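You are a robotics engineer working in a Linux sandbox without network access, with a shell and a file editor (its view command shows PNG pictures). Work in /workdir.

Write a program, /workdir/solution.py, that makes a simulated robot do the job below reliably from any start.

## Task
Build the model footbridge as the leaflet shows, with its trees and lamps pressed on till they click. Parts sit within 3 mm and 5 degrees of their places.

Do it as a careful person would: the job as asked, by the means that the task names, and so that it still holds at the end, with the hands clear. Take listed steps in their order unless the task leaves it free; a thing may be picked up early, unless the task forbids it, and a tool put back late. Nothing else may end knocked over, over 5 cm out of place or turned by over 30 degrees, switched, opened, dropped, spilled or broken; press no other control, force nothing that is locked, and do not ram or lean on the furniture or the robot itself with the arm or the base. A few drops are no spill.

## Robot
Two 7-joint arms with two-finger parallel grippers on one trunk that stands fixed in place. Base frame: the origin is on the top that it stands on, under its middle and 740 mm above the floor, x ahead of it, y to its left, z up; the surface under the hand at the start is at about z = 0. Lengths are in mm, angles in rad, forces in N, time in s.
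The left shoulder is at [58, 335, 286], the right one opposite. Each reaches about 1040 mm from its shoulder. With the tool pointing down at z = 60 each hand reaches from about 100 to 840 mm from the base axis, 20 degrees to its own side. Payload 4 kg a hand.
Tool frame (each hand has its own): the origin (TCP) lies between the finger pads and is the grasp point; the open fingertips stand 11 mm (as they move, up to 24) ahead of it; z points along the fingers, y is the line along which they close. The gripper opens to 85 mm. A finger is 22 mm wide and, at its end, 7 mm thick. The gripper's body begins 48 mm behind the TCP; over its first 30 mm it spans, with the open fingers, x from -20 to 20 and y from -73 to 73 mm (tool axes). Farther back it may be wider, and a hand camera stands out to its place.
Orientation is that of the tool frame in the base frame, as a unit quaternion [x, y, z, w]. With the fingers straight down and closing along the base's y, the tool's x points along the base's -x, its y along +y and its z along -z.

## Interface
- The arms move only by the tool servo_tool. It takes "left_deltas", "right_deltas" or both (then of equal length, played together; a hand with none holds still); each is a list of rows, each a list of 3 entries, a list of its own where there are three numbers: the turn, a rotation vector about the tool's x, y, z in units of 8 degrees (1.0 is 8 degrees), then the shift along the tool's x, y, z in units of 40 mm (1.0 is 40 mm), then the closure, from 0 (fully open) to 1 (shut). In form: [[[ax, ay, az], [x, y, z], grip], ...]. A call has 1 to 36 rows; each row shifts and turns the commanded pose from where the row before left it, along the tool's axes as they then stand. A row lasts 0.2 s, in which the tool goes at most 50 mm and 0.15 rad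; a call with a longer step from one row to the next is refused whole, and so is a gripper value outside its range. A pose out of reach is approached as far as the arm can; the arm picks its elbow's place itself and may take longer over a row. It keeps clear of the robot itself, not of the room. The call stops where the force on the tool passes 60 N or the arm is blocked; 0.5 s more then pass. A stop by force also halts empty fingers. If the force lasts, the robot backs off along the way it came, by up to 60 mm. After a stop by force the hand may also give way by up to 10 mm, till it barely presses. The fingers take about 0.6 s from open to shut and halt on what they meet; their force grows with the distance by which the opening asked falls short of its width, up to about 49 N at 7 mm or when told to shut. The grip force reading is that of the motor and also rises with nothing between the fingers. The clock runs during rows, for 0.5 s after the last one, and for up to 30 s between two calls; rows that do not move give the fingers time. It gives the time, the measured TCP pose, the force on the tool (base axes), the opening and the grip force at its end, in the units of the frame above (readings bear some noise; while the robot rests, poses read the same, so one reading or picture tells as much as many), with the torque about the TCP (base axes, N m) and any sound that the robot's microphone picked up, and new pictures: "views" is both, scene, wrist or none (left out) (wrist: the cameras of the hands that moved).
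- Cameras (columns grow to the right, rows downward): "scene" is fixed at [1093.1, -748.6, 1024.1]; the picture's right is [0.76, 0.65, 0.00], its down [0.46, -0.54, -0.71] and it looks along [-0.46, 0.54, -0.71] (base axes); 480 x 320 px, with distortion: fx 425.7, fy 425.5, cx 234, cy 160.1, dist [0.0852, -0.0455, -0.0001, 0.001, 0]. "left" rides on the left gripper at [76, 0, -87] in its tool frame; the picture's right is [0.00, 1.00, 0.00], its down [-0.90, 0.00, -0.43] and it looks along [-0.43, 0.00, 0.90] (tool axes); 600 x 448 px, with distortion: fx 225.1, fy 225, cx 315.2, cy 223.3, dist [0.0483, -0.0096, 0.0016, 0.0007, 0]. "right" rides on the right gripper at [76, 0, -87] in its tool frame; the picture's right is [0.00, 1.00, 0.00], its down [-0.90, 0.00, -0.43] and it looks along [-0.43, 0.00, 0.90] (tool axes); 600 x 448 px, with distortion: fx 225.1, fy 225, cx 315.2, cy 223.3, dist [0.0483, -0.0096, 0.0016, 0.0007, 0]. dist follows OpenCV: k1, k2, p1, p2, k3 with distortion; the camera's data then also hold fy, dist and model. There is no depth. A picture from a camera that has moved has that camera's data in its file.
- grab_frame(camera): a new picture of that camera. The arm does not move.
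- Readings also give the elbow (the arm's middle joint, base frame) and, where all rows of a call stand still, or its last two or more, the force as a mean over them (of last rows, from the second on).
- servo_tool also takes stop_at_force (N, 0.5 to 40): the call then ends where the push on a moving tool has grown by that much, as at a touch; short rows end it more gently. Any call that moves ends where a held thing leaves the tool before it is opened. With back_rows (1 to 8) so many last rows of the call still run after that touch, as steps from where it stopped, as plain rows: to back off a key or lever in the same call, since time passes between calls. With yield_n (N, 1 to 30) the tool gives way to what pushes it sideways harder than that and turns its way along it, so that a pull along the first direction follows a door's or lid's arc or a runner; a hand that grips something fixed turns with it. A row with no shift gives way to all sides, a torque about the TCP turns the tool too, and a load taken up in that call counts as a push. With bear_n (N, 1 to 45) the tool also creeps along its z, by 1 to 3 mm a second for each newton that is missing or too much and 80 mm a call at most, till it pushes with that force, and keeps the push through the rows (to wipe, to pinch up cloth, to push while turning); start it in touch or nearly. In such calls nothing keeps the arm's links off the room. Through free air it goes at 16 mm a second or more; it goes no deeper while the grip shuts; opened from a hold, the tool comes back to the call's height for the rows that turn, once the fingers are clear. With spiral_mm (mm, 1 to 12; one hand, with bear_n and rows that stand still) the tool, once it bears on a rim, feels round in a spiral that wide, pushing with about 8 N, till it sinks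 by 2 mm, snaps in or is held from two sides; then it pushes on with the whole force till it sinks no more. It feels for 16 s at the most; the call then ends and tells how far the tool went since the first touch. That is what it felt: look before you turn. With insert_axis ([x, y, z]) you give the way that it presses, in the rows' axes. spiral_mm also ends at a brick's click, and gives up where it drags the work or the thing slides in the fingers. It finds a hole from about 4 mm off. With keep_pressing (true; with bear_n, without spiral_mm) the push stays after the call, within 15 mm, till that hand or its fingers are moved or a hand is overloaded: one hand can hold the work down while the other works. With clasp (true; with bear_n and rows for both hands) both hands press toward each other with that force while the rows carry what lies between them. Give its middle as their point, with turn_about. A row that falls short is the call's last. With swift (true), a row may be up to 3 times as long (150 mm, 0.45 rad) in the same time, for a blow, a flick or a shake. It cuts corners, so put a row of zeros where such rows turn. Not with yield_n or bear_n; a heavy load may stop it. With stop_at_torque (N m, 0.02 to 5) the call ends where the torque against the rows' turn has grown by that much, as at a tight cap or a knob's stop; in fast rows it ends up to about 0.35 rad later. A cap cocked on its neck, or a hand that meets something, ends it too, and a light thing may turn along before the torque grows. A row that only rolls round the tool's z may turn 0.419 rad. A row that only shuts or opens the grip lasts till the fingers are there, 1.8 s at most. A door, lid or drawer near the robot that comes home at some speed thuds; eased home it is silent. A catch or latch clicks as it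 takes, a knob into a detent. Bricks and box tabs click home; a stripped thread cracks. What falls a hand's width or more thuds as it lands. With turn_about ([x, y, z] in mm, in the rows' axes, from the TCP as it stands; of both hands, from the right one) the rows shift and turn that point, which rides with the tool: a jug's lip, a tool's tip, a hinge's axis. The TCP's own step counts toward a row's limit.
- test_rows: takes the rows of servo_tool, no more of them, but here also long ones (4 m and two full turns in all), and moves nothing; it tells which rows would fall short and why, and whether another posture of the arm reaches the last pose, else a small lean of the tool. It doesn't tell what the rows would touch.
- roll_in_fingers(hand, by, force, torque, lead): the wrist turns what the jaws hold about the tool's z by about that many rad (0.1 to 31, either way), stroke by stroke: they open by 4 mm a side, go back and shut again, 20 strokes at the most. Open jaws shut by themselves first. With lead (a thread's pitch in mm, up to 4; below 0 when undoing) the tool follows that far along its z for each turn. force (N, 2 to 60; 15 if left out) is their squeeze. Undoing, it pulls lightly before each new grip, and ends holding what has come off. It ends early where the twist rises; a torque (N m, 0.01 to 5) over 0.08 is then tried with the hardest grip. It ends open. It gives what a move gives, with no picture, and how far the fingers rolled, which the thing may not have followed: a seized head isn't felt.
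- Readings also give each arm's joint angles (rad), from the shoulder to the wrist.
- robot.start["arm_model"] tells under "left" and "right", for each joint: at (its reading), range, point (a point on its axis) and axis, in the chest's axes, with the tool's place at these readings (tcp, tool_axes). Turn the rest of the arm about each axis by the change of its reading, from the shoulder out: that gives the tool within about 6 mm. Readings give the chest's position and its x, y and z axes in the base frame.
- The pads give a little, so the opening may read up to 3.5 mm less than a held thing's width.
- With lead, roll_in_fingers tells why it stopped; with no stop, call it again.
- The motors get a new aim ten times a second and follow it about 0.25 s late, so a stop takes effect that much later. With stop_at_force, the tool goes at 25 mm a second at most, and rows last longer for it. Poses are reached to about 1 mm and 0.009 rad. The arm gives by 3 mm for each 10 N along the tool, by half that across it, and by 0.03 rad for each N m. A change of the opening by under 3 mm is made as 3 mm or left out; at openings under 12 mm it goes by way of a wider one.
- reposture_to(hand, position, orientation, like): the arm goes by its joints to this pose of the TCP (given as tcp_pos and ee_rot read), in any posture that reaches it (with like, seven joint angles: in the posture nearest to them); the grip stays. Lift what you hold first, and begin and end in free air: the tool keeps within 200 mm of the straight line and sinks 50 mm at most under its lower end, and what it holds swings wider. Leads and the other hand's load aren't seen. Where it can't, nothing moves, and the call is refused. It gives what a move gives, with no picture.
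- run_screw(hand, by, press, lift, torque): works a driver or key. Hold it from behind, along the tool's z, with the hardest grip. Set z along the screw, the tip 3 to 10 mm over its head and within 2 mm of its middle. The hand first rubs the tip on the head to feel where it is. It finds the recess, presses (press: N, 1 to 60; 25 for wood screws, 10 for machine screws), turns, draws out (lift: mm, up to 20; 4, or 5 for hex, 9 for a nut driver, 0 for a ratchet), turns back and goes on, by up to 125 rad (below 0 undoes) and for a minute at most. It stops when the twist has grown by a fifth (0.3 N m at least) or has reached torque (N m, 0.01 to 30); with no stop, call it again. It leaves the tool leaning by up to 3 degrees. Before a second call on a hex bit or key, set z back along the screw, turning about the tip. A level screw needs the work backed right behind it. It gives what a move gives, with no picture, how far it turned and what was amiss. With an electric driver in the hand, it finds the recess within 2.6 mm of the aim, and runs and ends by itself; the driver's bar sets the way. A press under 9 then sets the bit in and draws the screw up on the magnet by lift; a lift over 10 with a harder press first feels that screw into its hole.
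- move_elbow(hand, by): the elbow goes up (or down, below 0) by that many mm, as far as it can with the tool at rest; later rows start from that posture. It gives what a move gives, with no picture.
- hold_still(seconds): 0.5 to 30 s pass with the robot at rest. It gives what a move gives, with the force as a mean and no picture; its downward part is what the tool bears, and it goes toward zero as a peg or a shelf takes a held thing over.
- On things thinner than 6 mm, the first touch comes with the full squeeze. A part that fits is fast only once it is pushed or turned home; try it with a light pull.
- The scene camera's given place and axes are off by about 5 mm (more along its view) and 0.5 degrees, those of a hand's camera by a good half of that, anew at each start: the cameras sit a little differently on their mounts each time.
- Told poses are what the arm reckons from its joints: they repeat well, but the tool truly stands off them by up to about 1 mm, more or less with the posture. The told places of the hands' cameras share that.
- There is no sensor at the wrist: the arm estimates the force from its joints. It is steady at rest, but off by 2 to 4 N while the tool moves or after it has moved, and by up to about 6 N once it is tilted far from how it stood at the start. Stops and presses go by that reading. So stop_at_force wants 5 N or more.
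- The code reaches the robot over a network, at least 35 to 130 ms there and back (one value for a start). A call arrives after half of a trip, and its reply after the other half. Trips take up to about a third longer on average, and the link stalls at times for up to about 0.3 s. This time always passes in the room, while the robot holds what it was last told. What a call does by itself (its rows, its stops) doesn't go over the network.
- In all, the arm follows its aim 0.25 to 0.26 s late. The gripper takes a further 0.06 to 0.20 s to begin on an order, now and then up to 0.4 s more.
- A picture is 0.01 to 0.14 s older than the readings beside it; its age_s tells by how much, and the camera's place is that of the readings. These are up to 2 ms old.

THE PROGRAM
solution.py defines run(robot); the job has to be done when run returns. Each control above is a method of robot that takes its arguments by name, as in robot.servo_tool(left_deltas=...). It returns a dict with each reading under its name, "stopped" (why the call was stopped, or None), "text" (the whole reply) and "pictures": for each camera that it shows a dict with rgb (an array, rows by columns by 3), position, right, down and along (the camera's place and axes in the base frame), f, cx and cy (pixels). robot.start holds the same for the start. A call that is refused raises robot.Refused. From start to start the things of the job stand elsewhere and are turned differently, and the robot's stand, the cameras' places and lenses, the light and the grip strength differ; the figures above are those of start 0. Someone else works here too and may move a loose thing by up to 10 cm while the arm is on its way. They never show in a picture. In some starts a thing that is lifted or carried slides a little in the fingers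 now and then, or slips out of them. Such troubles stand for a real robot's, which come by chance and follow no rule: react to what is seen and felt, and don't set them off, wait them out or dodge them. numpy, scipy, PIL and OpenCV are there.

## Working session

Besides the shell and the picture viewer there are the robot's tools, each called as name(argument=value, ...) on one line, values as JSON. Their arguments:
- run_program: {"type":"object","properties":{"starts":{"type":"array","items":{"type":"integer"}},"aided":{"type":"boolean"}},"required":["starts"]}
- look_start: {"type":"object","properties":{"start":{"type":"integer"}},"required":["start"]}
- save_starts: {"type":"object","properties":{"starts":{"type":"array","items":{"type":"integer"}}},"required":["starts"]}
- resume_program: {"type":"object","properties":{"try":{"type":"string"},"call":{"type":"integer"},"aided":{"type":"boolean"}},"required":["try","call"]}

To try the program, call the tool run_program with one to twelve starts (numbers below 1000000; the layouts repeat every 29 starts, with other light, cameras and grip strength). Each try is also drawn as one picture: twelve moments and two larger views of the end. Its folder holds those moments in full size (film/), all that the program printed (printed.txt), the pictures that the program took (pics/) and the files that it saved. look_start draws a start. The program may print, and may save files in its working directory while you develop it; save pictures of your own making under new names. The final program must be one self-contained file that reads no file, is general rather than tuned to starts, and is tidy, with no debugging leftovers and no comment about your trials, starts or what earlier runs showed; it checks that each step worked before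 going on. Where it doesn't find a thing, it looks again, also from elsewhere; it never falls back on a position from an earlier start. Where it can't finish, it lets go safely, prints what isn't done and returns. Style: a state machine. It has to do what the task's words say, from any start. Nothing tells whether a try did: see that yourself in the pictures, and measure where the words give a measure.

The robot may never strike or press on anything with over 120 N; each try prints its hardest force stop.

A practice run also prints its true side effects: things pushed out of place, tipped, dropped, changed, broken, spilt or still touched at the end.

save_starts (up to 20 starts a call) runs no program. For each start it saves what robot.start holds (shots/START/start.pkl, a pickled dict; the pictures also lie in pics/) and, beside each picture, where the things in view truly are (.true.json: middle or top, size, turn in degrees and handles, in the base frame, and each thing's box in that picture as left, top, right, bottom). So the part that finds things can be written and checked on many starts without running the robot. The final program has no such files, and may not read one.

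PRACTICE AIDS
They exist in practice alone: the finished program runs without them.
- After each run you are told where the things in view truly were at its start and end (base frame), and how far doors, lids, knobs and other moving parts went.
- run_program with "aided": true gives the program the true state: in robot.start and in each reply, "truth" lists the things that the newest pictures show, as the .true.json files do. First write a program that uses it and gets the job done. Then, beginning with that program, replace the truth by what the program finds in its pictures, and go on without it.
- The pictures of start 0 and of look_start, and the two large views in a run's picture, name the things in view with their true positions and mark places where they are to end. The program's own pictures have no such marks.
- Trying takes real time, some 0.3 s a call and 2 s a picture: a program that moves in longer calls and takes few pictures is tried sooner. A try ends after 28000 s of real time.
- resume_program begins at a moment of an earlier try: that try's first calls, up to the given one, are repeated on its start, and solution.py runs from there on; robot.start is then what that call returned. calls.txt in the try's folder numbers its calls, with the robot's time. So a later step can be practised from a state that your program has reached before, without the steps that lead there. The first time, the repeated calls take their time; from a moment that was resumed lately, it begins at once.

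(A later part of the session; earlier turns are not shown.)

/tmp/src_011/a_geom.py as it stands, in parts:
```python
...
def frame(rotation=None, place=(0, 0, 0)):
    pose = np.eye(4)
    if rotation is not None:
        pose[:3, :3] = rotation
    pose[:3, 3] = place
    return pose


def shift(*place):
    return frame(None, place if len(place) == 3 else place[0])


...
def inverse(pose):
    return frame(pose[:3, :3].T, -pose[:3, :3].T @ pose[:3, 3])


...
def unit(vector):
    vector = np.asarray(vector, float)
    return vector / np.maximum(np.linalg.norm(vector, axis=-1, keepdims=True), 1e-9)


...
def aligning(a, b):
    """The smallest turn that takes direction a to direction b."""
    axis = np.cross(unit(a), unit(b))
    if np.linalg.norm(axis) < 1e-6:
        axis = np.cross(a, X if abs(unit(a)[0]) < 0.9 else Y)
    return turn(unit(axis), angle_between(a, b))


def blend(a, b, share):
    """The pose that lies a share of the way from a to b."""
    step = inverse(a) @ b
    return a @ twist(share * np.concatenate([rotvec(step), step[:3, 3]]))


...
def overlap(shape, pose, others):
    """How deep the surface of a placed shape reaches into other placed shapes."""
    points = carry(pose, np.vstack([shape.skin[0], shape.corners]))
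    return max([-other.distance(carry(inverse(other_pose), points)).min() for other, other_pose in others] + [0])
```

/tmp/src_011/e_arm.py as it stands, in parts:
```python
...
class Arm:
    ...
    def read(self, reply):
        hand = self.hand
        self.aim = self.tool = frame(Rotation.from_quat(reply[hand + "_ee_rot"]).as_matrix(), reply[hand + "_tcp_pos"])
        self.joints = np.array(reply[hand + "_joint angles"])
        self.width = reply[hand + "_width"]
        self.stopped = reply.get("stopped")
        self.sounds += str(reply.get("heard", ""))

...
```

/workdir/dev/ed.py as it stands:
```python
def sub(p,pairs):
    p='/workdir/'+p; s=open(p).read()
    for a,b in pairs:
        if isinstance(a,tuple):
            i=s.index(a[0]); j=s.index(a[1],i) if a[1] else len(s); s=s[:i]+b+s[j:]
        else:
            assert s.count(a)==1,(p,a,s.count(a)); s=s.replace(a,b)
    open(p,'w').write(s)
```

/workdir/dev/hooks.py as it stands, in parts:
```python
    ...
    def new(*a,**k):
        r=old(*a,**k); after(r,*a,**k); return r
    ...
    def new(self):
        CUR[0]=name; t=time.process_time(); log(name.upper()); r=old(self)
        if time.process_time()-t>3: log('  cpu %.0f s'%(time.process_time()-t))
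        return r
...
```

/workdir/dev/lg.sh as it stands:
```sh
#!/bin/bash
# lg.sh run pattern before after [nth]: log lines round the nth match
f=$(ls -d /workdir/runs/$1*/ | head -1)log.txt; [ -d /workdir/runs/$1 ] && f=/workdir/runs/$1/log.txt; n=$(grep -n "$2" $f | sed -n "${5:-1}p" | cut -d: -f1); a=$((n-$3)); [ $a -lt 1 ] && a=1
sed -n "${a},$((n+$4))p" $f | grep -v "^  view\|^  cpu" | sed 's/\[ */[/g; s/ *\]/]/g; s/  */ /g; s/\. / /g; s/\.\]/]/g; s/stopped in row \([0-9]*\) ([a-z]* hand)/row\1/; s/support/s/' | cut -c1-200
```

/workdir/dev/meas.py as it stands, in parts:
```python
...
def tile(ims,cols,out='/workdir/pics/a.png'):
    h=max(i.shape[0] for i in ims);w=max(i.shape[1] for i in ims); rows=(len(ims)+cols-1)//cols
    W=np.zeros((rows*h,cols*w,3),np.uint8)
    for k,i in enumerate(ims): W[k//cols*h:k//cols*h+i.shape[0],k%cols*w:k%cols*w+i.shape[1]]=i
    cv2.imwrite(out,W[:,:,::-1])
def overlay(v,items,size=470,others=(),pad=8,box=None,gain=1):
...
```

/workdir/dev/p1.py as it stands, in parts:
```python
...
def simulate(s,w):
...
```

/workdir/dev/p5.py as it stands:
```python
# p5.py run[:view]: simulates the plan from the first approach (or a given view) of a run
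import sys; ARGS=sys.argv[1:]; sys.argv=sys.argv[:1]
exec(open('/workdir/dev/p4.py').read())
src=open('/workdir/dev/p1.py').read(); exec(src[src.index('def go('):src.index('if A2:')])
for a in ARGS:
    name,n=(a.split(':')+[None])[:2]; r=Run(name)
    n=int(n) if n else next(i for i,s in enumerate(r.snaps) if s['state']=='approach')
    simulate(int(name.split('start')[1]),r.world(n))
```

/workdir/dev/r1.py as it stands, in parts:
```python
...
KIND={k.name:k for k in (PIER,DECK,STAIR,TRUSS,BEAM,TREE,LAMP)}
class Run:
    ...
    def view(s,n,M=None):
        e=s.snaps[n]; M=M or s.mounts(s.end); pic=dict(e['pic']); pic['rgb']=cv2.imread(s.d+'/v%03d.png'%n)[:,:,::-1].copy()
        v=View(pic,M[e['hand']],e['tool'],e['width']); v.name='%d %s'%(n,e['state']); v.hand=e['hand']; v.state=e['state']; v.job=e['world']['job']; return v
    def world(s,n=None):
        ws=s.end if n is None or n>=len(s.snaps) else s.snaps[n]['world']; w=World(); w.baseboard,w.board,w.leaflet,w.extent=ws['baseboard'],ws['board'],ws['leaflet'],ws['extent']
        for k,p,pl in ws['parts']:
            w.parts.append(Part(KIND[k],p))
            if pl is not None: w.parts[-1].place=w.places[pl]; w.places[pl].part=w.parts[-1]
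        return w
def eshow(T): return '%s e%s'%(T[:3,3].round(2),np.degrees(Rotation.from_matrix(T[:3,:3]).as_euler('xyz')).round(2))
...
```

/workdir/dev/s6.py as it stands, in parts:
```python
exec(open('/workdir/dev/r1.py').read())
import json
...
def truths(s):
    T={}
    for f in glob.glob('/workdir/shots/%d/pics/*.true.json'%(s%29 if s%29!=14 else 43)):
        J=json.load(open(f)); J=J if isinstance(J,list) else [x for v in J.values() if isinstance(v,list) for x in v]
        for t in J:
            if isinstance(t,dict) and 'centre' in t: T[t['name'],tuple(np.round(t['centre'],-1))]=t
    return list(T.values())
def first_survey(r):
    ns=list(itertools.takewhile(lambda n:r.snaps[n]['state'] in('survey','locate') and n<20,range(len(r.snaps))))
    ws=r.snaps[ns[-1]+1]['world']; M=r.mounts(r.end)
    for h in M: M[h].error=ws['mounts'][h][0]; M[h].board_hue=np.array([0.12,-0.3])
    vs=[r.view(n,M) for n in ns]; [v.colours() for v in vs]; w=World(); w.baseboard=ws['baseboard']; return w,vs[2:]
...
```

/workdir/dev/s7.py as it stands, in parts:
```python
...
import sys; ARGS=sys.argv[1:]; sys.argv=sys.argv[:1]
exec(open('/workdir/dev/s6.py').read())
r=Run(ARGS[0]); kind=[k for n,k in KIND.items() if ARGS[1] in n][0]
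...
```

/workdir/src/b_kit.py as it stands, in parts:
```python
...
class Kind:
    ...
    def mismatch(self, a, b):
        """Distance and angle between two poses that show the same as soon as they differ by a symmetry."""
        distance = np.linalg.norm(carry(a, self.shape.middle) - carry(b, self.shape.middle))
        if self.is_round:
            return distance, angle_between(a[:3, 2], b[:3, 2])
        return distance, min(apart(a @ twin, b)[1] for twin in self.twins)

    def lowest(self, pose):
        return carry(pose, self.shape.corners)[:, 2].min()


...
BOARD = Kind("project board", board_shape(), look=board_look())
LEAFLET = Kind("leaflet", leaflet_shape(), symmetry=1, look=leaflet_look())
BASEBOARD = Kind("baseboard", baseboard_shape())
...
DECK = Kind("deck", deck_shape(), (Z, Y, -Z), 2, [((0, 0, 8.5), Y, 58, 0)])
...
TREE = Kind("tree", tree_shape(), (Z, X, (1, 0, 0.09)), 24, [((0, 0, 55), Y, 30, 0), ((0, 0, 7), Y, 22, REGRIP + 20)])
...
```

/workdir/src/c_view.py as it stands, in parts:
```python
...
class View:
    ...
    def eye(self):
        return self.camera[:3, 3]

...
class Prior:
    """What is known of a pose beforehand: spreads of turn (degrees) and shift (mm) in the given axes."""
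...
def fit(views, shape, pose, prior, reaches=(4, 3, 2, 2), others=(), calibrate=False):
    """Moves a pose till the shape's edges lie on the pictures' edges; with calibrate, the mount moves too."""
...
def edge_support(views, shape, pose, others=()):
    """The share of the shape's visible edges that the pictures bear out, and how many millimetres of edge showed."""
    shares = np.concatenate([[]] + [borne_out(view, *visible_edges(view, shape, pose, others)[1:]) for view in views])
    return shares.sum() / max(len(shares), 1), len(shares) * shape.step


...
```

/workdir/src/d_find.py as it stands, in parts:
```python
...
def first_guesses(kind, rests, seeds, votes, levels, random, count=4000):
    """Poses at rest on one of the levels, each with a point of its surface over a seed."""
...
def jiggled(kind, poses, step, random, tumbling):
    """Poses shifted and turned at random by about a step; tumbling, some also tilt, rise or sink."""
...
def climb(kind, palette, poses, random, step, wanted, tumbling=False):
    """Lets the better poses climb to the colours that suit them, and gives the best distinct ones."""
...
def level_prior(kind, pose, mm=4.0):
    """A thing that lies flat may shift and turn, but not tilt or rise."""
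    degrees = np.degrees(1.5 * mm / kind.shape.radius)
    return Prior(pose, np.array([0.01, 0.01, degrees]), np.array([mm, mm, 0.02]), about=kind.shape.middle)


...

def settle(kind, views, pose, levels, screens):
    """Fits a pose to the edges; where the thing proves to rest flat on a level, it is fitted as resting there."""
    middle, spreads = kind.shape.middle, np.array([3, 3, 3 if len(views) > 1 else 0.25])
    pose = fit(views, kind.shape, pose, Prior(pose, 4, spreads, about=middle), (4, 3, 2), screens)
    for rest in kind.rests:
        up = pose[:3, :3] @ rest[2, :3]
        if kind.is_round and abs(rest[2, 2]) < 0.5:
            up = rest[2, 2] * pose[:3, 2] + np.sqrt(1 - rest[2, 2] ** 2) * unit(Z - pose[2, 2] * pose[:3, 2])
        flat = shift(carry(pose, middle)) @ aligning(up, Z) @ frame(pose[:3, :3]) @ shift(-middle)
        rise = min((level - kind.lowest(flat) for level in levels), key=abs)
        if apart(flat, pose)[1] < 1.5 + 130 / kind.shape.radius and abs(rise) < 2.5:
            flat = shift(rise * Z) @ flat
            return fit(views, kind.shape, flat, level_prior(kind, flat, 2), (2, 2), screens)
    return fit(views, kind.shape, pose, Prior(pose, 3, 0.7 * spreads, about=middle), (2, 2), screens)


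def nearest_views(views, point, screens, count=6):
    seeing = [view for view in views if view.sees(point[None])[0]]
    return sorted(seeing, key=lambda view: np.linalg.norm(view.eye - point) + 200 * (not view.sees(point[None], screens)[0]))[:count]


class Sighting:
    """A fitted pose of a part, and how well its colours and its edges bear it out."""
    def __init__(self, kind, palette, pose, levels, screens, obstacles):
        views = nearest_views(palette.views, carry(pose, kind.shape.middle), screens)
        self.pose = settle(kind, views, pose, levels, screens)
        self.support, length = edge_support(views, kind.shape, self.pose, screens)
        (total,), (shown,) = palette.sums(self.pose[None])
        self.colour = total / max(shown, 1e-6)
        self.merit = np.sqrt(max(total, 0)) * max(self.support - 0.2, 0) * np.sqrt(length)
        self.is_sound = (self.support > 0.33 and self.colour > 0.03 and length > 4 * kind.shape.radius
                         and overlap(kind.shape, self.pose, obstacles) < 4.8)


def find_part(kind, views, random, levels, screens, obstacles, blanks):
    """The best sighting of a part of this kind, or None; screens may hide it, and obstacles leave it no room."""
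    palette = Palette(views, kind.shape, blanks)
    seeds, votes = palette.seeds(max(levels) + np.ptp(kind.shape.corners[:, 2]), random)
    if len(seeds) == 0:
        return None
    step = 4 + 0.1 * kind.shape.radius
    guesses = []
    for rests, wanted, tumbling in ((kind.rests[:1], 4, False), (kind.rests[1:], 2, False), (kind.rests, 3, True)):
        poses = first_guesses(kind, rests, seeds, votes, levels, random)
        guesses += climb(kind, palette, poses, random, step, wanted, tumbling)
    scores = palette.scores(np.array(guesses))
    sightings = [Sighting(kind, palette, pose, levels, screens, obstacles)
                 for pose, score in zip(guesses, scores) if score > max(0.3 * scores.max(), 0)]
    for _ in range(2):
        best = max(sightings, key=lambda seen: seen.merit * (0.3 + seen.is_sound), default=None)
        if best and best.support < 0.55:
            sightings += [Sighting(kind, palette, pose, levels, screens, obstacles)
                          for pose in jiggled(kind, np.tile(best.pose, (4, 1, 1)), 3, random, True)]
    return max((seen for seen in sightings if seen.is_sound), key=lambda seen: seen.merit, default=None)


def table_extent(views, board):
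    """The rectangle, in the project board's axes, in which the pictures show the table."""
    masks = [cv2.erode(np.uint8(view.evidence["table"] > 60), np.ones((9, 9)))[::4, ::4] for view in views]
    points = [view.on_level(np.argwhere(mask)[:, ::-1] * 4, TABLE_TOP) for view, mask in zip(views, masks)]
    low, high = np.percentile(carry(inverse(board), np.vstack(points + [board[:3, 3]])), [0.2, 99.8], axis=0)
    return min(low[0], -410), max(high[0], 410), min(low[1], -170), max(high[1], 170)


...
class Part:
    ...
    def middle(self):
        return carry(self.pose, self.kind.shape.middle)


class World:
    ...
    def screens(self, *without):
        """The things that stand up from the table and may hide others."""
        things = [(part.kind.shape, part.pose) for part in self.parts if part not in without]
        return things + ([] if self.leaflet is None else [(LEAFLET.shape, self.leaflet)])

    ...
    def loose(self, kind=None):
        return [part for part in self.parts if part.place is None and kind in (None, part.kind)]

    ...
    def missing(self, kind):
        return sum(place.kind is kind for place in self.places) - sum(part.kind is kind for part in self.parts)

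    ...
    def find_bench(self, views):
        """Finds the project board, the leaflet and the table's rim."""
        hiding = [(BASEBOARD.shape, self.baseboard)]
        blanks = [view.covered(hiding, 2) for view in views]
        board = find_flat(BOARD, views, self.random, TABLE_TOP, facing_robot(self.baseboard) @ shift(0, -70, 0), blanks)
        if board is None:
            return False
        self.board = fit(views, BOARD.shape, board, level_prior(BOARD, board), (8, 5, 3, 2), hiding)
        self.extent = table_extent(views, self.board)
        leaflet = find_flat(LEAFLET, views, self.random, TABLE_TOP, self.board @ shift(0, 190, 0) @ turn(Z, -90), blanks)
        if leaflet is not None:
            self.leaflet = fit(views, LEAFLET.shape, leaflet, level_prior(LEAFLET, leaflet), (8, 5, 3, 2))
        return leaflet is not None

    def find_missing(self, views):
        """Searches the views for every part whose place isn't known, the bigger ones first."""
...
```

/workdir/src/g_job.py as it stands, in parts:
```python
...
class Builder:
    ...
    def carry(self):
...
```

View /workdir/pics/a.png

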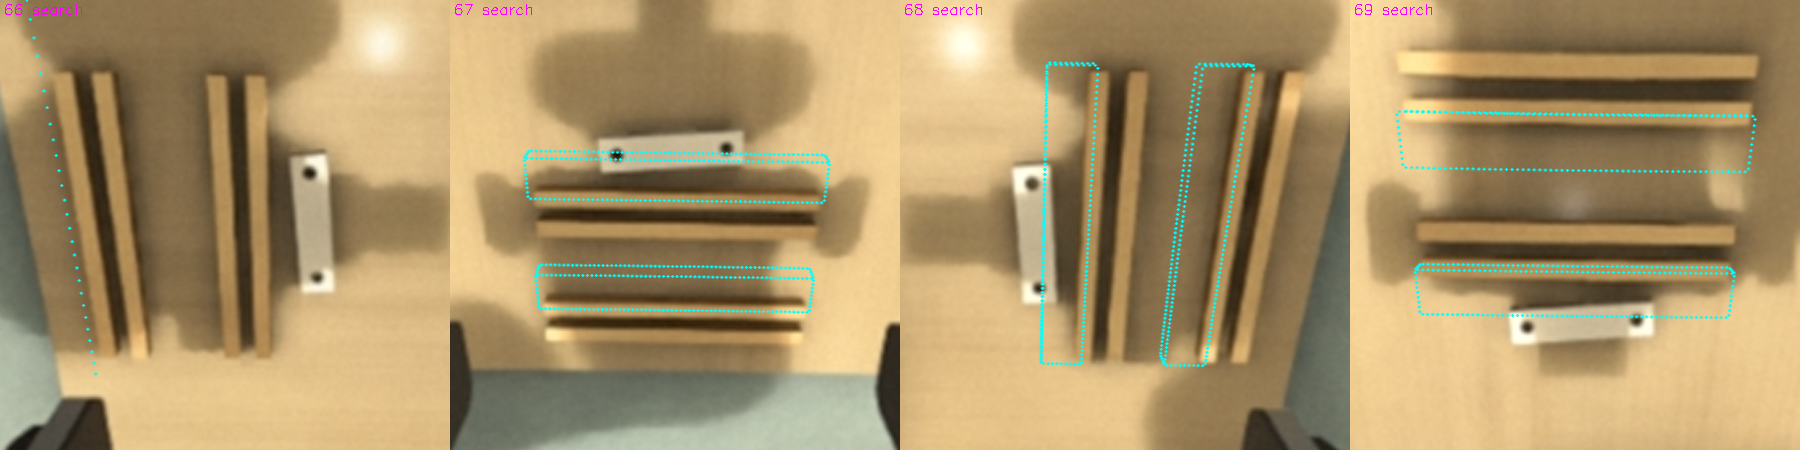

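```bash
cd /workdir; python3 - <<'E'
exec(open('/workdir/dev/ed.py').read())
sub('src/d_find.py',[('''def settle(kind''','''def fit_flat(kind, views, pose, screens):
    """Fits one of the big things to the edges, from several starts along its length."""
    length = np.eye(3)[np.ptp(kind.shape.corners, axis=0).argmax()]
    starts = [pose @ shift(way * length) for way in range(-30, 31, 10)]
    fits = [fit(views, kind.shape, start, level_prior(kind, start), (8, 5, 3, 2), screens) for start in starts]
    return max(fits, key=lambda pose: edge_support(views, kind.shape, pose, screens)[0])


def settle(kind'''),
('fit(views, BOARD.shape, board, level_prior(BOARD, board), (8, 5, 3, 2), hiding)','fit_flat(BOARD, views, board, hiding)'),
('fit(views, LEAFLET.shape, leaflet, level_prior(LEAFLET, leaflet), (8, 5, 3, 2))','fit_flat(LEAFLET, views, leaflet, ())'),
('''                         and overlap(kind.shape, self.pose, obstacles) < 4.8)''','''                         and overlap(kind.shape, self.pose, obstacles) < max(4.8, 50 * (self.support - 0.45)))'''),
])
E
cat > dev/s8.py <<'E'
import sys; ARGS=sys.argv[1:]; sys.argv=sys.argv[:1]
exec(open('/workdir/dev/s6.py').read())
for name in ARGS:
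    r=Run(name); w,vs=first_survey(r); old=r.world(21); t0=time.time(); w.find_bench(vs)
    T={t['name']:np.array(t['centre']) for t in truths(int(name.split('start')[1]))}
    line=name
    for k,p,o,n,c in((BOARD,w.board,old.board,'bridge project board',(0,0,0)),(LEAFLET,w.leaflet,old.leaflet,'bridge leaflet',(-96,0,0))):
        line+=' | old-new %s e%.2f'%((inverse(p)@o)[:2,3].round(1),edge_support(vs,k.shape,p,[(BASEBOARD.shape,w.baseboard)])[0])
        if n in T: line+=' true %s'%(carry(inverse(p),T[n])-c)[:2].round(1)
    print(line,'%.0fs'%(time.time()-t0),flush=True)
E
(python3 dev/s8.py $(cd runs; ls -d 011_* 012_*) > /tmp/o1 & python3 dev/s8.py $(cd runs; ls -d 010_* 013_* | grep -v "start43\|start50") > /tmp/o2; wait); cat /tmp/o1 /tmp/o2
```

```text
011_start1 | old-new [-0. -0.] e0.68 | old-new [-0.1 -4.8] e0.42 true [ 5.6 -5.8] 12s
011_start10 | old-new [ 0. -0.] e0.60 true [0.2 0.2] | old-new [ 0. -0.] e0.55 11s
011_start17 | old-new [0. 0.] e0.59 true [ 0.6 -0.6] | old-new [ 0.  -5.1] e0.35 11s
011_start2 | old-new [ 0. -0.] e0.58 true [-0.3 -0.1] | old-new [-0.1 -7.1] e0.40 10s
011_start3 | old-new [0. 0.] e0.63 true [-0.5  0.2] | old-new [0. 0.] e0.47 12s
011_start8 | old-new [0. 0.] e0.67 true [0.2 0.5] | old-new [ -0.  -10.7] e0.49 9s
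012_start20 | old-new [-0.  0.] e0.63 true [-0.7  0.3] | old-new [-0.  0.] e0.42 11s
012_start22 | old-new [ 0. -0.] e0.51 true [-0.7 -0.1] | old-new [ 0.  -5.1] e0.44 10s
012_start23 | old-new [0. 0.] e0.66 true [-0.5  0. ] | old-new [-0.  -7.7] e0.50 9s
012_start24 | old-new [0. 0.] e0.59 true [ 0.2 -0.6] | old-new [0.  0.2] e0.48 14s
012_start26 | old-new [0. 0.] e0.65 true [-0.1 -0.2] | old-new [-0.   4.7] e0.47 8s
010_start0 | old-new [-0.  0.] e0.70 | old-new [-0.   0.1] e0.44 true [ 5.8 -1.2] 12s
010_start11 | old-new [ 0. -0.] e0.64 true [-0.1  0.1] | old-new [-0.  -7.2] e0.60 10s
010_start18 | old-new [0. 0.] e0.61 true [-0.5 -0.5] | old-new [ 0. -0.] e0.43 11s
010_start2 | old-new [-0. -0.] e0.57 true [-0.6 -0.2] | old-new [ 0.1 -3.9] e0.39 10s
010_start25 | old-new [0.4 0. ] e0.59 | old-new [-0.  -7.8] e0.43 true [ 6.4 -5.4] 12s
010_start3 | old-new [ 0. -0.] e0.63 true [-0.4  0.2] | old-new [ 0.1 -0.2] e0.49 10s
013_start12 | old-new [-0.  0.] e0.67 true [-0.2  0.2] | old-new [0. 3.] e0.44 10s
013_start13 | old-new [0. 0.] e0.68 true [ 1.  -0.2] | old-new [-0.  -4.8] e0.42 8s
013_start15 | old-new [0. 0.] e0.51 true [-1.8 -0.7] | old-new [ -1.  -10.6] e0.39 10s
013_start16 | old-new [0. 0.] e0.66 | old-new [-0.  -6.1] e0.47 true [ 6.9 -4.9] 11s
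013_start19 | old-new [0. 0.] e0.60 true [-0.7  0.4] | old-new [-0.  -0.2] e0.51 8s
013_start27 | old-new [ 0. -0.] e0.63 true [-0.2  0.4] | old-new [ 0.  -5.6] e0.43 10s
013_start28 | old-new [16.7 -0. ] e0.60 | old-new [ 0.  -5.7] e0.40 true [ 5.3 -5. ] 8s
013_start33 | old-new [ 0. -0.] e0.64 true [-0.2  0. ] | old-new [ 0.  -0.1] e0.46 5s
013_start49 | old-new [ 0. -0.] e0.64 true [-0.1 -0.1] | old-new [0. 0.] e0.44 6sTraceback (most recent call last):
  File "/workdir/dev/s8.py", line 8, in <module>
    line+=' | old-new %s e%.2f'%((inverse(p)@o)[:2,3].round(1),edge_support(vs,k.shape,p,[(BASEBOARD.shape,w.baseboard)])[0])
                                  ~~~~~~~~~~^~
ValueError: matmul: Input operand 1 does not have enough dimensions (has 0, gufunc core with signature (n?,k),(k,m?)->(n?,m?) requires 1)
```

```bash
cd /workdir; python3 - <<'E'
exec(open('/workdir/dev/ed.py').read())
sub('src/d_find.py',[(('def fit_flat(','def settle(kind'),''),
('        self.board = fit_flat(BOARD, views, board, hiding)\n','''        starts = [board @ shift(along, 0, 0) for along in range(-36, 37, 12)]
        self.board = max((fit(views, BOARD.shape, start, level_prior(BOARD, start), (8, 5, 3, 2), hiding) for start in starts),
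                         key=lambda pose: edge_support(views, BOARD.shape, pose, hiding)[0])
'''),
('fit_flat(LEAFLET, views, leaflet, ())','fit(views, LEAFLET.shape, leaflet, level_prior(LEAFLET, leaflet), (8, 5, 3, 2))'),
])
E
cat > /tmp/a.py <<'E'
import sys; sys.argv=sys.argv[:1]
exec(open('/workdir/dev/s6.py').read()); exec(open('/workdir/dev/p5.py').read().split("for a in ARGS")[0].replace('ARGS=sys.argv[1:]',''))
r=Run('013_start19'); w,vs=first_survey(r); w.find_bench(vs); w.find_missing(vs); print([p.middle.round() for p in w.loose(TREE)]); simulate(19,w)
E
python3 /tmp/a.py
```

```text
Traceback (most recent call last):
  File "/tmp/a.py", line 2, in <module>
    exec(open('/workdir/dev/s6.py').read()); exec(open('/workdir/dev/p5.py').read().split("for a in ARGS")[0].replace('ARGS=sys.argv[1:]',''))
                                             ~~~~^^^^^^^^^^^^^^^^^^^^^^^^^^^^^^^^^^^^^^^^^^^^^^^^^^^^^^^^^^^^^^^^^^^^^^^^^^^^^^^^^^^^^^^^^^^^^
  File "<string>", line 2
    import sys; ; sys.argv=sys.argv[:1]
                ^
SyntaxError: invalid syntax
```

```bash
cd /workdir; grep -n "SETBACK" runs/013_start27/log.txt | head -4; dev/lg.sh 013_start27 "no stair" 3 50 | grep -v "^ t" | cut -c1-170; echo; dev/lg.sh 013_start15 "things have moved" 6 3 1;  dev/lg.sh 013_start15 "things have moved" 6 3 2;  dev/lg.sh 013_start15 "things have moved" 6 3 3
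```

```text
83:  SETBACK the pier slid in the fingers
216:  SETBACK no stair is to be had
271:  SETBACK no stair is to be had
324:  SETBACK no stair is to be had
 baseboard [455.3 -69.8 28] e[-0.1 0.1 89.8] s 0.76 948
 refit stair [156.9 0 0.7] e[-0.3 -0.5 179.9] s 0.68
CHOOSE
 SETBACK no stair is to be had
RESURVEY
 baseboard [455.3 -69.9 27.8] e[-0.2 0 89.9] s 0.65 18267
 part truss [505.1 -380 54.7] [-0 -0 0] 0.56 c0.74
 part truss [505.1 -435.1 54.7] [0 -0 -179.9] 0.58 c0.84
 part tree [548.2 459.9 15] [-180 -90 -15.2] 0.68 c0.72
 part tree [643.7 279 26.7] [-180 -90 -145.7] 0.69 c0.76
 part cross beam [516.3 -301.8 16.5] [-0 0 91.6] 0.70 c0.89
 part cross beam [672.4 -227.7 16.5] [-0 -0 70.7] 0.72 c0.92
 part cross beam [678.7 -358.7 17] [-0.2 -3.7 23.5] 0.69 c0.89

APPROACH
 t177.8 l tcp[401 513.8 330.8] w85.2 g0 F[-1 -0 1] 
 t183.2 r tcp[612.6 -68.3 63.5] w76.0 g0 F[-1 -1 -2] 
 settle: change 1.3 9.0 s 0.41 1568
 SETBACK things have moved
CHOOSE
 plan deck [609 -69 19] right place 2 cost 36 width 58 open 76/66 lean 5/0 cam -89/-90 tcp in part [0 0 25.07]
 t299.8 l tcp[399.9 513.6 331] w85.2 g0 F[-1 -1 2] 
 t302.9 l tcp[401.5 514 329.9] w85.2 g0 F[0 -2 -0] 
 t309.3 r tcp[313.8 305.3 76] w60.0 g0 F[-1 1 -1] 
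 settle: change 2.0 0.2 s 0.75 438
 FORGET tree [435 364 19]
 SETBACK things have moved
CHOOSE
SEARCH
 t315.9 r tcp[406.7 -516.2 329.5] w84.8 g0 F[-1 0 0] 
APPROACH
 t371.4 l tcp[402.3 514.5 329.6] w85.2 g0 F[-0 -1 1] 
 t378.2 r tcp[314 302.9 75.6] w60.0 g0 F[-0 0 -1] 
 settle: change 0.3 0.1 s 0.73 441
 FORGET tree [433 363 18]
 SETBACK things have moved
CHOOSE
SEARCH
 t384.9 r tcp[406.6 -515.2 329.4] w85.2 g0 F[-0 1 -0] 
```

```bash
cd /workdir; cat > dev/s9.py <<'E'
# s9.py runs: survey again offline, then simulate the plan
import sys; RUNS=sys.argv[1:]; sys.argv=sys.argv[:1]
exec(open('/workdir/dev/s6.py').read()); exec(open('/workdir/dev/p5.py').read())
for name in RUNS:
    r=Run(name); w,vs=first_survey(r); w.find_bench(vs); w.find_missing(vs)
    print(name,'missing',[k.name for k in KIND.values() if w.missing(k)],'weakest',sorted((round(p.seen.support,2),p.kind.name) for p in w.parts)[:2]); simulate(int(name.split('start')[1]),w)
E
python3 dev/s9.py 013_start19 & python3 dev/s7.py 013_start27 stair | cut -c1-170; wait
```

```text
 guess [416. 253.  38.] [0. 0. 1.] -> [416. 253.  38.] [ 0. -0.  1.] s0.64 c0.95 m35.8 True overlaps [] 17
 guess [412. 258.  30.] [-0.25 -0.97  0.  ] -> [415. 257.  33.] [-0.25 -0.97 -0.01] s0.35 c0.90 m11.3 False overlaps [(14, np.float64(5.9))] 17
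 guess [416. 255.  42.] [-0.28 -0.96  0.  ] -> [417. 256.  42.] [-0.22 -0.98 -0.  ] s0.28 c0.87 m6.1 False overlaps [] 17
 guess [415. 253.  37.] [-0.01  0.    1.  ] -> [416. 253.  38.] [ 0. -0.  1.] s0.64 c0.95 m35.8 True overlaps [] 17
 guess [414. 254.  36.] [-0.19 -0.95  0.23] -> [416. 253.  38.] [-0.19 -0.97  0.16] s0.41 c0.93 m16.7 False overlaps [(14, np.float64(5.9))] 17
 guess [404. 261.  23.] [-0.92  0.4  -0.07] -> [403. 261.  22.] [-0.92  0.37 -0.11] s0.20 c0.83 m0.3 False overlaps [(14, np.float64(5.7)), (16, np.float64(2.6))] 17
found [415.69 253.38  12.  ] e[ 0.   -0.   77.01]
 guess [323. 334.  26.] [0. 0. 1.] -> [323. 333.  26.] [0. 0. 1.] s0.30 c0.79 m6.1 False overlaps [] 18
 guess [315. 321.  26.] [0. 0. 1.] -> [314. 318.  26.] [ 0. -0.  1.] s0.28 c0.76 m4.7 False overlaps [] 18
 guess [318. 318.  30.] [-1.   -0.01  0.  ] -> [318. 318.  30.] [-0.99 -0.17  0.  ] s0.22 c0.74 m1.2 False overlaps [] 18
 guess [324. 330.  30.] [-0.34  0.94  0.  ] -> [324. 329.  30.] [-0.25  0.97 -0.  ] s0.26 c0.72 m3.8 False overlaps [] 18
 guess [322. 332.  26.] [0. 0. 1.] -> [323. 333.  26.] [0. 0. 1.] s0.30 c0.79 m6.0 False overlaps [] 18
 guess [316. 322.  27.] [-0.01  0.07  1.  ] -> [315. 319.  28.] [0.03 0.05 1.  ] s0.24 c0.74 m2.5 False overlaps [] 18
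 guess [330. 329.  30.] [0.23 0.01 0.97] -> [327. 332.  28.] [ 0.13 -0.04  0.99] s0.28 c0.79 m4.9 False overlaps [(17, np.float64(1.6))] 18
 guess [321. 334.  30.] [-0.15  0.04  0.99] -> [322. 334.  26.] [-0.15  0.07  0.99] s0.24 c0.73 m2.5 False overlaps [(17, np.float64(4.2))] 18
 guess [321. 330.  33.] [ 0.01 -0.14  0.99] -> [321. 330.  29.] [-0.05 -0.09  1.  ] s0.19 c0.78 m0.0 False overlaps [] 18
 guess [323. 331.  26.] [0. 0. 1.] -> [323. 333.  26.] [0. 0. 1.] s0.30 c0.79 m5.9 False overlaps [] 18
 guess [321. 327.  26.] [0. 0. 1.] -> [322. 329.  25.] [-0.11 -0.03  0.99] s0.23 c0.77 m1.9 False overlaps [(17, np.float64(2.6))] 18
 guess [322. 333.  26.] [0. 0. 1.] -> [323. 333.  26.] [0. 0. 1.] s0.30 c0.79 m6.0 False overlaps [] 18
 guess [324. 331.  26.] [0. 0. 1.] -> [323. 333.  26.] [0. 0. 1.] s0.29 c0.79 m5.9 False overlaps [] 18
 guess [326. 335.  26.] [0. 0. 1.] -> [326. 333.  27.] [0.09 0.02 1.  ] s0.27 c0.78 m4.1 False overlaps [] 18
 guess [325. 333.  26.] [0. 0. 1.] -> [323. 333.  26.] [0. 0. 1.] s0.30 c0.79 m6.1 False overlaps [] 18
found None
013_start19 missing [] weakest [(np.float64(0.57), 'stair'), (np.float64(0.66), 'deck')]
19: pieL8 pieL23 decR18 staL22 staL93 truR7 truR8 croR35 croR35 croR39 tre*L39(14/15)[21s] tre*L73(29/59) treL6 tre*R172(9/0)[9s] tre*L83(44/45) treR8 lamL10 lamL44(14/14)[8s] cpu 108
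```

View /workdir/pics/a.png

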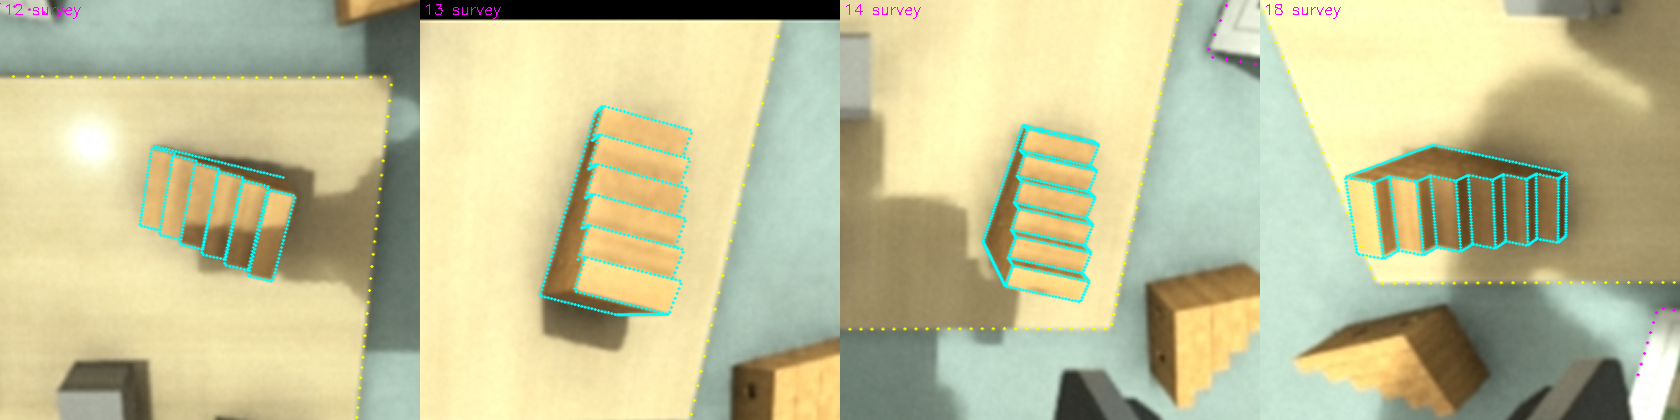

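```bash
cd /workdir; python3 - <<'E'
exec(open('/workdir/dev/ed.py').read())
sub('src/d_find.py',[(('''    step = 4 + 0.1 * kind.shape.radius
    guesses = []''','def table_extent'),'''    leaning = [blend(kind.rests[0], rest, share) for rest in kind.rests[1:] for share in np.arange(0.1, 1, 0.1)]
    quick = [(kind.rests[:1], levels, 4, False), (kind.rests[1:], levels, 2, False), (kind.rests, levels, 3, True)]
    thorough = [([rest], [level], 2, False) for rest in kind.rests for level in set(levels)] + [(leaning, levels, 3, True)] * 2
    sightings = []
    for searches in (quick, thorough):
        guesses = [pose for rests, heights, wanted, tumbling in searches
                   for pose in climb(kind, palette, first_guesses(kind, rests, seeds, votes, heights, random), random,
                                     4 + 0.1 * kind.shape.radius, wanted, tumbling)]
        scores = palette.scores(np.array(guesses))
        guesses = [pose for pose, score in zip(guesses, scores) if score > max(0.3 * scores.max(), 0)]
        for _ in range(3):
            sightings += [Sighting(kind, palette, pose, levels, screens, obstacles) for pose in guesses]
            best = max(sightings, key=lambda seen: seen.merit * (0.3 + seen.is_sound), default=None)
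            if best is None or best.is_sound and best.support > 0.55:
                return best
            guesses = jiggled(kind, np.tile(best.pose, (4, 1, 1)), 3, random, True)
    return max((seen for seen in sightings if seen.is_sound), key=lambda seen: seen.merit, default=None)


''')])
E
python3 dev/s7.py 013_start27 stair | tail -12 | cut -c1-150; grep -n "SEARCH\|view\|SETBACK" runs/012_start23/log.txt | grep -A7 "truss slipped" | head -12;  grep -n "part deck" runs/013_start15/log.txt; dev/lg.sh 013_start15 "things have moved" 0 24 1
```

```text
 guess [324. 330.  30.] [-0.35  0.94  0.  ] -> [324. 329.  30.] [-0.25  0.97 -0.  ] s0.26 c0.72 m3.8 False overlaps [] 18
 guess [320. 317.  30.] [-1.   -0.02  0.  ] -> [318. 318.  30.] [-0.98 -0.2   0.  ] s0.24 c0.74 m2.6 False overlaps [] 18
 guess [325. 313.  42.] [-0.97  0.22  0.  ] -> [323. 313.  42.] [-0.99  0.12  0.  ] s0.16 c0.65 m0.0 False overlaps [] 18
 guess [323. 329.   7.] [-0.07  0.65 -0.76] -> [323. 331.   7.] [-0.15  0.63 -0.76] s0.15 c0.63 m0.0 False overlaps [] 18
 guess [329. 326.  19.] [-0.15  0.63 -0.76] -> [330. 328.  18.] [-0.07  0.65 -0.76] s0.15 c0.54 m0.0 False overlaps [] 18
 guess [324. 332.  28.] [-0.02 -0.07  1.  ] -> [323. 333.  26.] [0. 0. 1.] s0.30 c0.79 m6.0 False overlaps [] 18
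 guess [317. 320.  28.] [-0.04  0.03  1.  ] -> [315. 317.  27.] [ 0.02 -0.02  1.  ] s0.29 c0.74 m5.4 False overlaps [] 18
 guess [324. 325.  30.] [-0.05 -0.1   0.99] -> [324. 328.  30.] [-0.1  -0.19  0.98] s0.23 c0.77 m1.9 False overlaps [(17, np.float64(2.6))] 18
 guess [325. 330.  28.] [ 0.04 -0.06  1.  ] -> [323. 333.  26.] [0. 0. 1.] s0.30 c0.79 m6.0 False overlaps [] 18
 guess [316. 321.  28.] [-0.01  0.12  0.99] -> [315. 319.  28.] [0.02 0.06 1.  ] s0.25 c0.74 m3.2 False overlaps [] 18
 guess [323. 321.  33.] [-0.99 -0.05  0.12] -> [324. 319.  35.] [-0.98 -0.14  0.17] s0.24 c0.80 m2.3 False overlaps [] 18
found [340.1  337.04  17.  ] e[ 90.     0.   -76.51]
291:  SETBACK the truss slipped out
292:SEARCH
294:  view 49 right
297:  view 50 right
299:  view 51 right
301:  view 52 right
315:  view 53 right
322:  SETBACK the truss was not free to be taken
46:  part deck [610.1 -68.5  19.2] [ 3.7 -0.  90. ] 0.57 c0.89
 SETBACK things have moved
CHOOSE
 plan deck [609 -69 19] right place 2 cost 36 width 58 open 76/66 lean 5/0 cam -89/-90 tcp in part [0 0 25.07]
APPROACH
 t197.4 r tcp[604.7 -69.1 63.4] w76.0 g0 F[-0 1 0] 
 settle: change 1.0 5.4 s 0.51 1570
GRASP
 t199.2 r tcp[607.7 -69.6 63.9] w76.0 g0 F[-0 0 0] 
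 t201.5 r tcp[608.2 -69.5 36.4] w76.0 g0 F[0 -1 -0] 
 t202.7 r tcp[608.3 -69.6 36.5] w61.2 g0 F[0 -1 -0] 
 t204.3 r tcp[608.2 -69.6 37.5] w56.8 g38 F[-1 -2 3] 
 hold: from planned [-0.1 0.08 1.33] r[-0.4 -0.09 -0.1] s 0.63
 t206.6 r tcp[608.1 -69.8 58] w56.8 g37 F[-0 0 -2] 
CARRY
 t210.0 r tcp[455.2 -68.4 117.3] w56.8 g37 F[-0 -0 -1] 
ALIGN
 slide: best 0.77 held 0.76 [0.06 -0 0.13] r[0.04 0.13 0.02] 
 hold: from planned [0.03 0.17 1.59] r[-0.14 -0.04 -0.12] s 0.63
 baseboard [453.2 -69.4 27.3] e[0.1 -0.1 90] s 0.79 639
 refit pier [104.9 -0.4 -0.2] e[0.2 -0.3 -0] s None
 refit pier [-104.8 0.6 0] e[0.3 -0.1 -0.3] s None
```

```bash
cd /workdir; cp -r src /tmp/src_013; python3 - <<'E'
exec(open('/workdir/dev/ed.py').read())
sub('src/d_find.py',[(('def settle(','def nearest_views'),'''def resting(kind, pose, levels):
    """The poses close to this one in which a thing rests flat on one of the levels."""
    middle, corners = kind.shape.middle, kind.shape.corners
    for rest in kind.rests:
        up = pose[:3, :3] @ rest[2, :3]
        if kind.is_round and abs(rest[2, 2]) < 0.5:
            up = rest[2, 2] * pose[:3, 2] + np.sqrt(1 - rest[2, 2] ** 2) * unit(Z - pose[2, 2] * pose[:3, 2])
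        flat = shift(carry(pose, middle)) @ aligning(up, Z) @ frame(pose[:3, :3]) @ shift(-middle)
        flat = shift(min((level - kind.lowest(flat) for level in levels), key=abs) * Z) @ flat
        if np.linalg.norm(carry(flat, corners) - carry(pose, corners), axis=1).max() < 4.5:
            yield flat


def settle(kind, views, pose, levels, screens):
    """Fits a pose to the edges. A thing that may rest flat is taken to, unless it fits clearly better leaning."""
    shape, spreads = kind.shape, np.array([3, 3, 3 if len(views) > 1 else 0.25])
    free = fit(views, shape, pose, Prior(pose, 4, spreads, about=shape.middle), (4, 3, 2), screens)
    fits = [(fit(views, shape, free, Prior(free, 3, 0.7 * spreads, about=shape.middle), (2, 2), screens), -0.08)]
    fits += [(fit(views, shape, flat, level_prior(kind, flat, 2), reaches, screens), 0)
             for start, reaches in ((pose, (4, 3, 2, 2)), (free, (2, 2))) for flat in resting(kind, start, levels)]
    return max(fits, key=lambda fitted: edge_support(views, shape, fitted[0], screens)[0] + fitted[1])[0]


''')])
E
cat > dev/s10.py <<'E'
# settle on recorded approach views, against what the run had found
exec(open('/workdir/dev/r1.py').read())
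for name in A2:
    r=Run(name); n0=0
    for n,s in enumerate(r.snaps[:-1]):
        if s['state']!='approach': continue
        w,w2=r.world(n),r.world(n+1); i=s['world']['job']['index']
        if len(w.parts)!=len(w2.parts): continue
        p=w.parts[i]; v=[r.view(n)]; sc=w.screens(p); new=settle(p.kind,v,p.pose,[0,12,28],sc); old=w2.parts[i].pose; d,a=p.kind.mismatch(new,old); n0+=1
        if d>0.7 or a>1.5: print(name,n,p.kind.name,'d%.1f a%.1f'%(d,a),'old s%.2f'%edge_support(v,p.kind.shape,old,sc)[0],old[2,:3].round(2),'new s%.2f'%edge_support(v,p.kind.shape,new,sc)[0],new[2,:3].round(2),'before',p.pose[2,:3].round(2))
E
(python3 dev/s10.py $(cd runs; ls -d 011_* 012_*) > /tmp/o1 & python3 dev/s10.py $(cd runs; ls -d 013_* | grep -v "start43\|start50") > /tmp/o2; wait); cat /tmp/o1 /tmp/o2 | sed 's/  */ /g'
```

```text
012_start22 66 cross beam d0.4 a3.9 old s0.68 [-0. 0. 1.] new s0.77 [-0.07 -0. 1. ] before [-0. -0. 1.]
012_start6 68 cross beam d0.4 a5.9 old s0.64 [-0. 0. 1.] new s0.74 [-0.1 0.01 0.99] before [ 0. -0. 1.]
012_start9 30 deck d0.2 a2.7 old s0.66 [-0. -0.05 1. ] new s0.66 [ 0. -0. 1.] before [-0. 0.06 1. ]
013_start15 30 deck d0.6 a5.3 old s0.41 [ 0. -0.09 1. ] new s0.39 [-0. 0. 1.] before [0. 0.06 1. ]
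013_start15 31 deck d1.1 a1.9 old s0.51 [-0. 0. 1.] new s0.65 [0. 0.03 1. ] before [ 0. -0.09 1. ]
013_start28 30 deck d0.4 a1.6 old s0.62 [ 0.01 -0.03 1. ] new s0.62 [0. 0. 1.] before [-0. 0. 1.]
```

```bash
cd /workdir; sed -i 's/(2, 2), screens), -0.08)\]/(2, 2), screens), -0.15)]/' src/d_find.py; cat > /tmp/a.py <<'E'
import sys; sys.argv=sys.argv[:1]
exec(open('/workdir/dev/r1.py').read())
r=Run('013_start15'); ims=[]
for n in (30,31):
    w=r.world(n); p=w.parts[r.snaps[n]['world']['job']['index']]; v=r.view(n); sc=w.screens(p)
    flat=next(resting(DECK,r.world(29).loose(DECK)[0].pose,[12]))
    for dy in (-2,-1,0,1,2):
        s=flat@shift(0,dy,0); f=fit([v],DECK.shape,s,level_prior(DECK,s,2),(4,3,2,2),sc); print(n,dy,eshow(f),'%.2f'%edge_support([v],DECK.shape,f,sc)[0])
    new=settle(DECK,[v],p.pose,[0,12,28],sc)
    ims.append(overlay(v,[(DECK.shape,new)],900,box=(315,224,160)))
tile(ims,2)
E
python3 /tmp/a.py
```

```text
30 -2 [611.84 -69.58  12.  ] e[ 0.    0.   90.37] 0.22
30 -1 [610.15 -69.56  12.  ] e[ 0.    0.   89.96] 0.26
30 0 [608.96 -69.6   12.  ] e[ 0.    0.   90.64] 0.39
30 1 [608.28 -69.14  11.99] e[-0.    0.   90.09] 0.56
30 2 [608.28 -69.14  11.99] e[-0.    0.   90.09] 0.56
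31 -2 [611.43 -70.09  12.  ] e[ 0.    0.   90.38] 0.20
31 -1 [609.75 -70.12  12.  ] e[ 0.    0.   90.56] 0.29
31 0 [608.48 -69.95  12.  ] e[ 0.    0.   90.28] 0.42
31 1 [608.09 -69.2   11.99] e[ 0.    0.   89.92] 0.51
31 2 [608.06 -69.26  12.  ] e[ 0.   0.  89.9] 0.51
```

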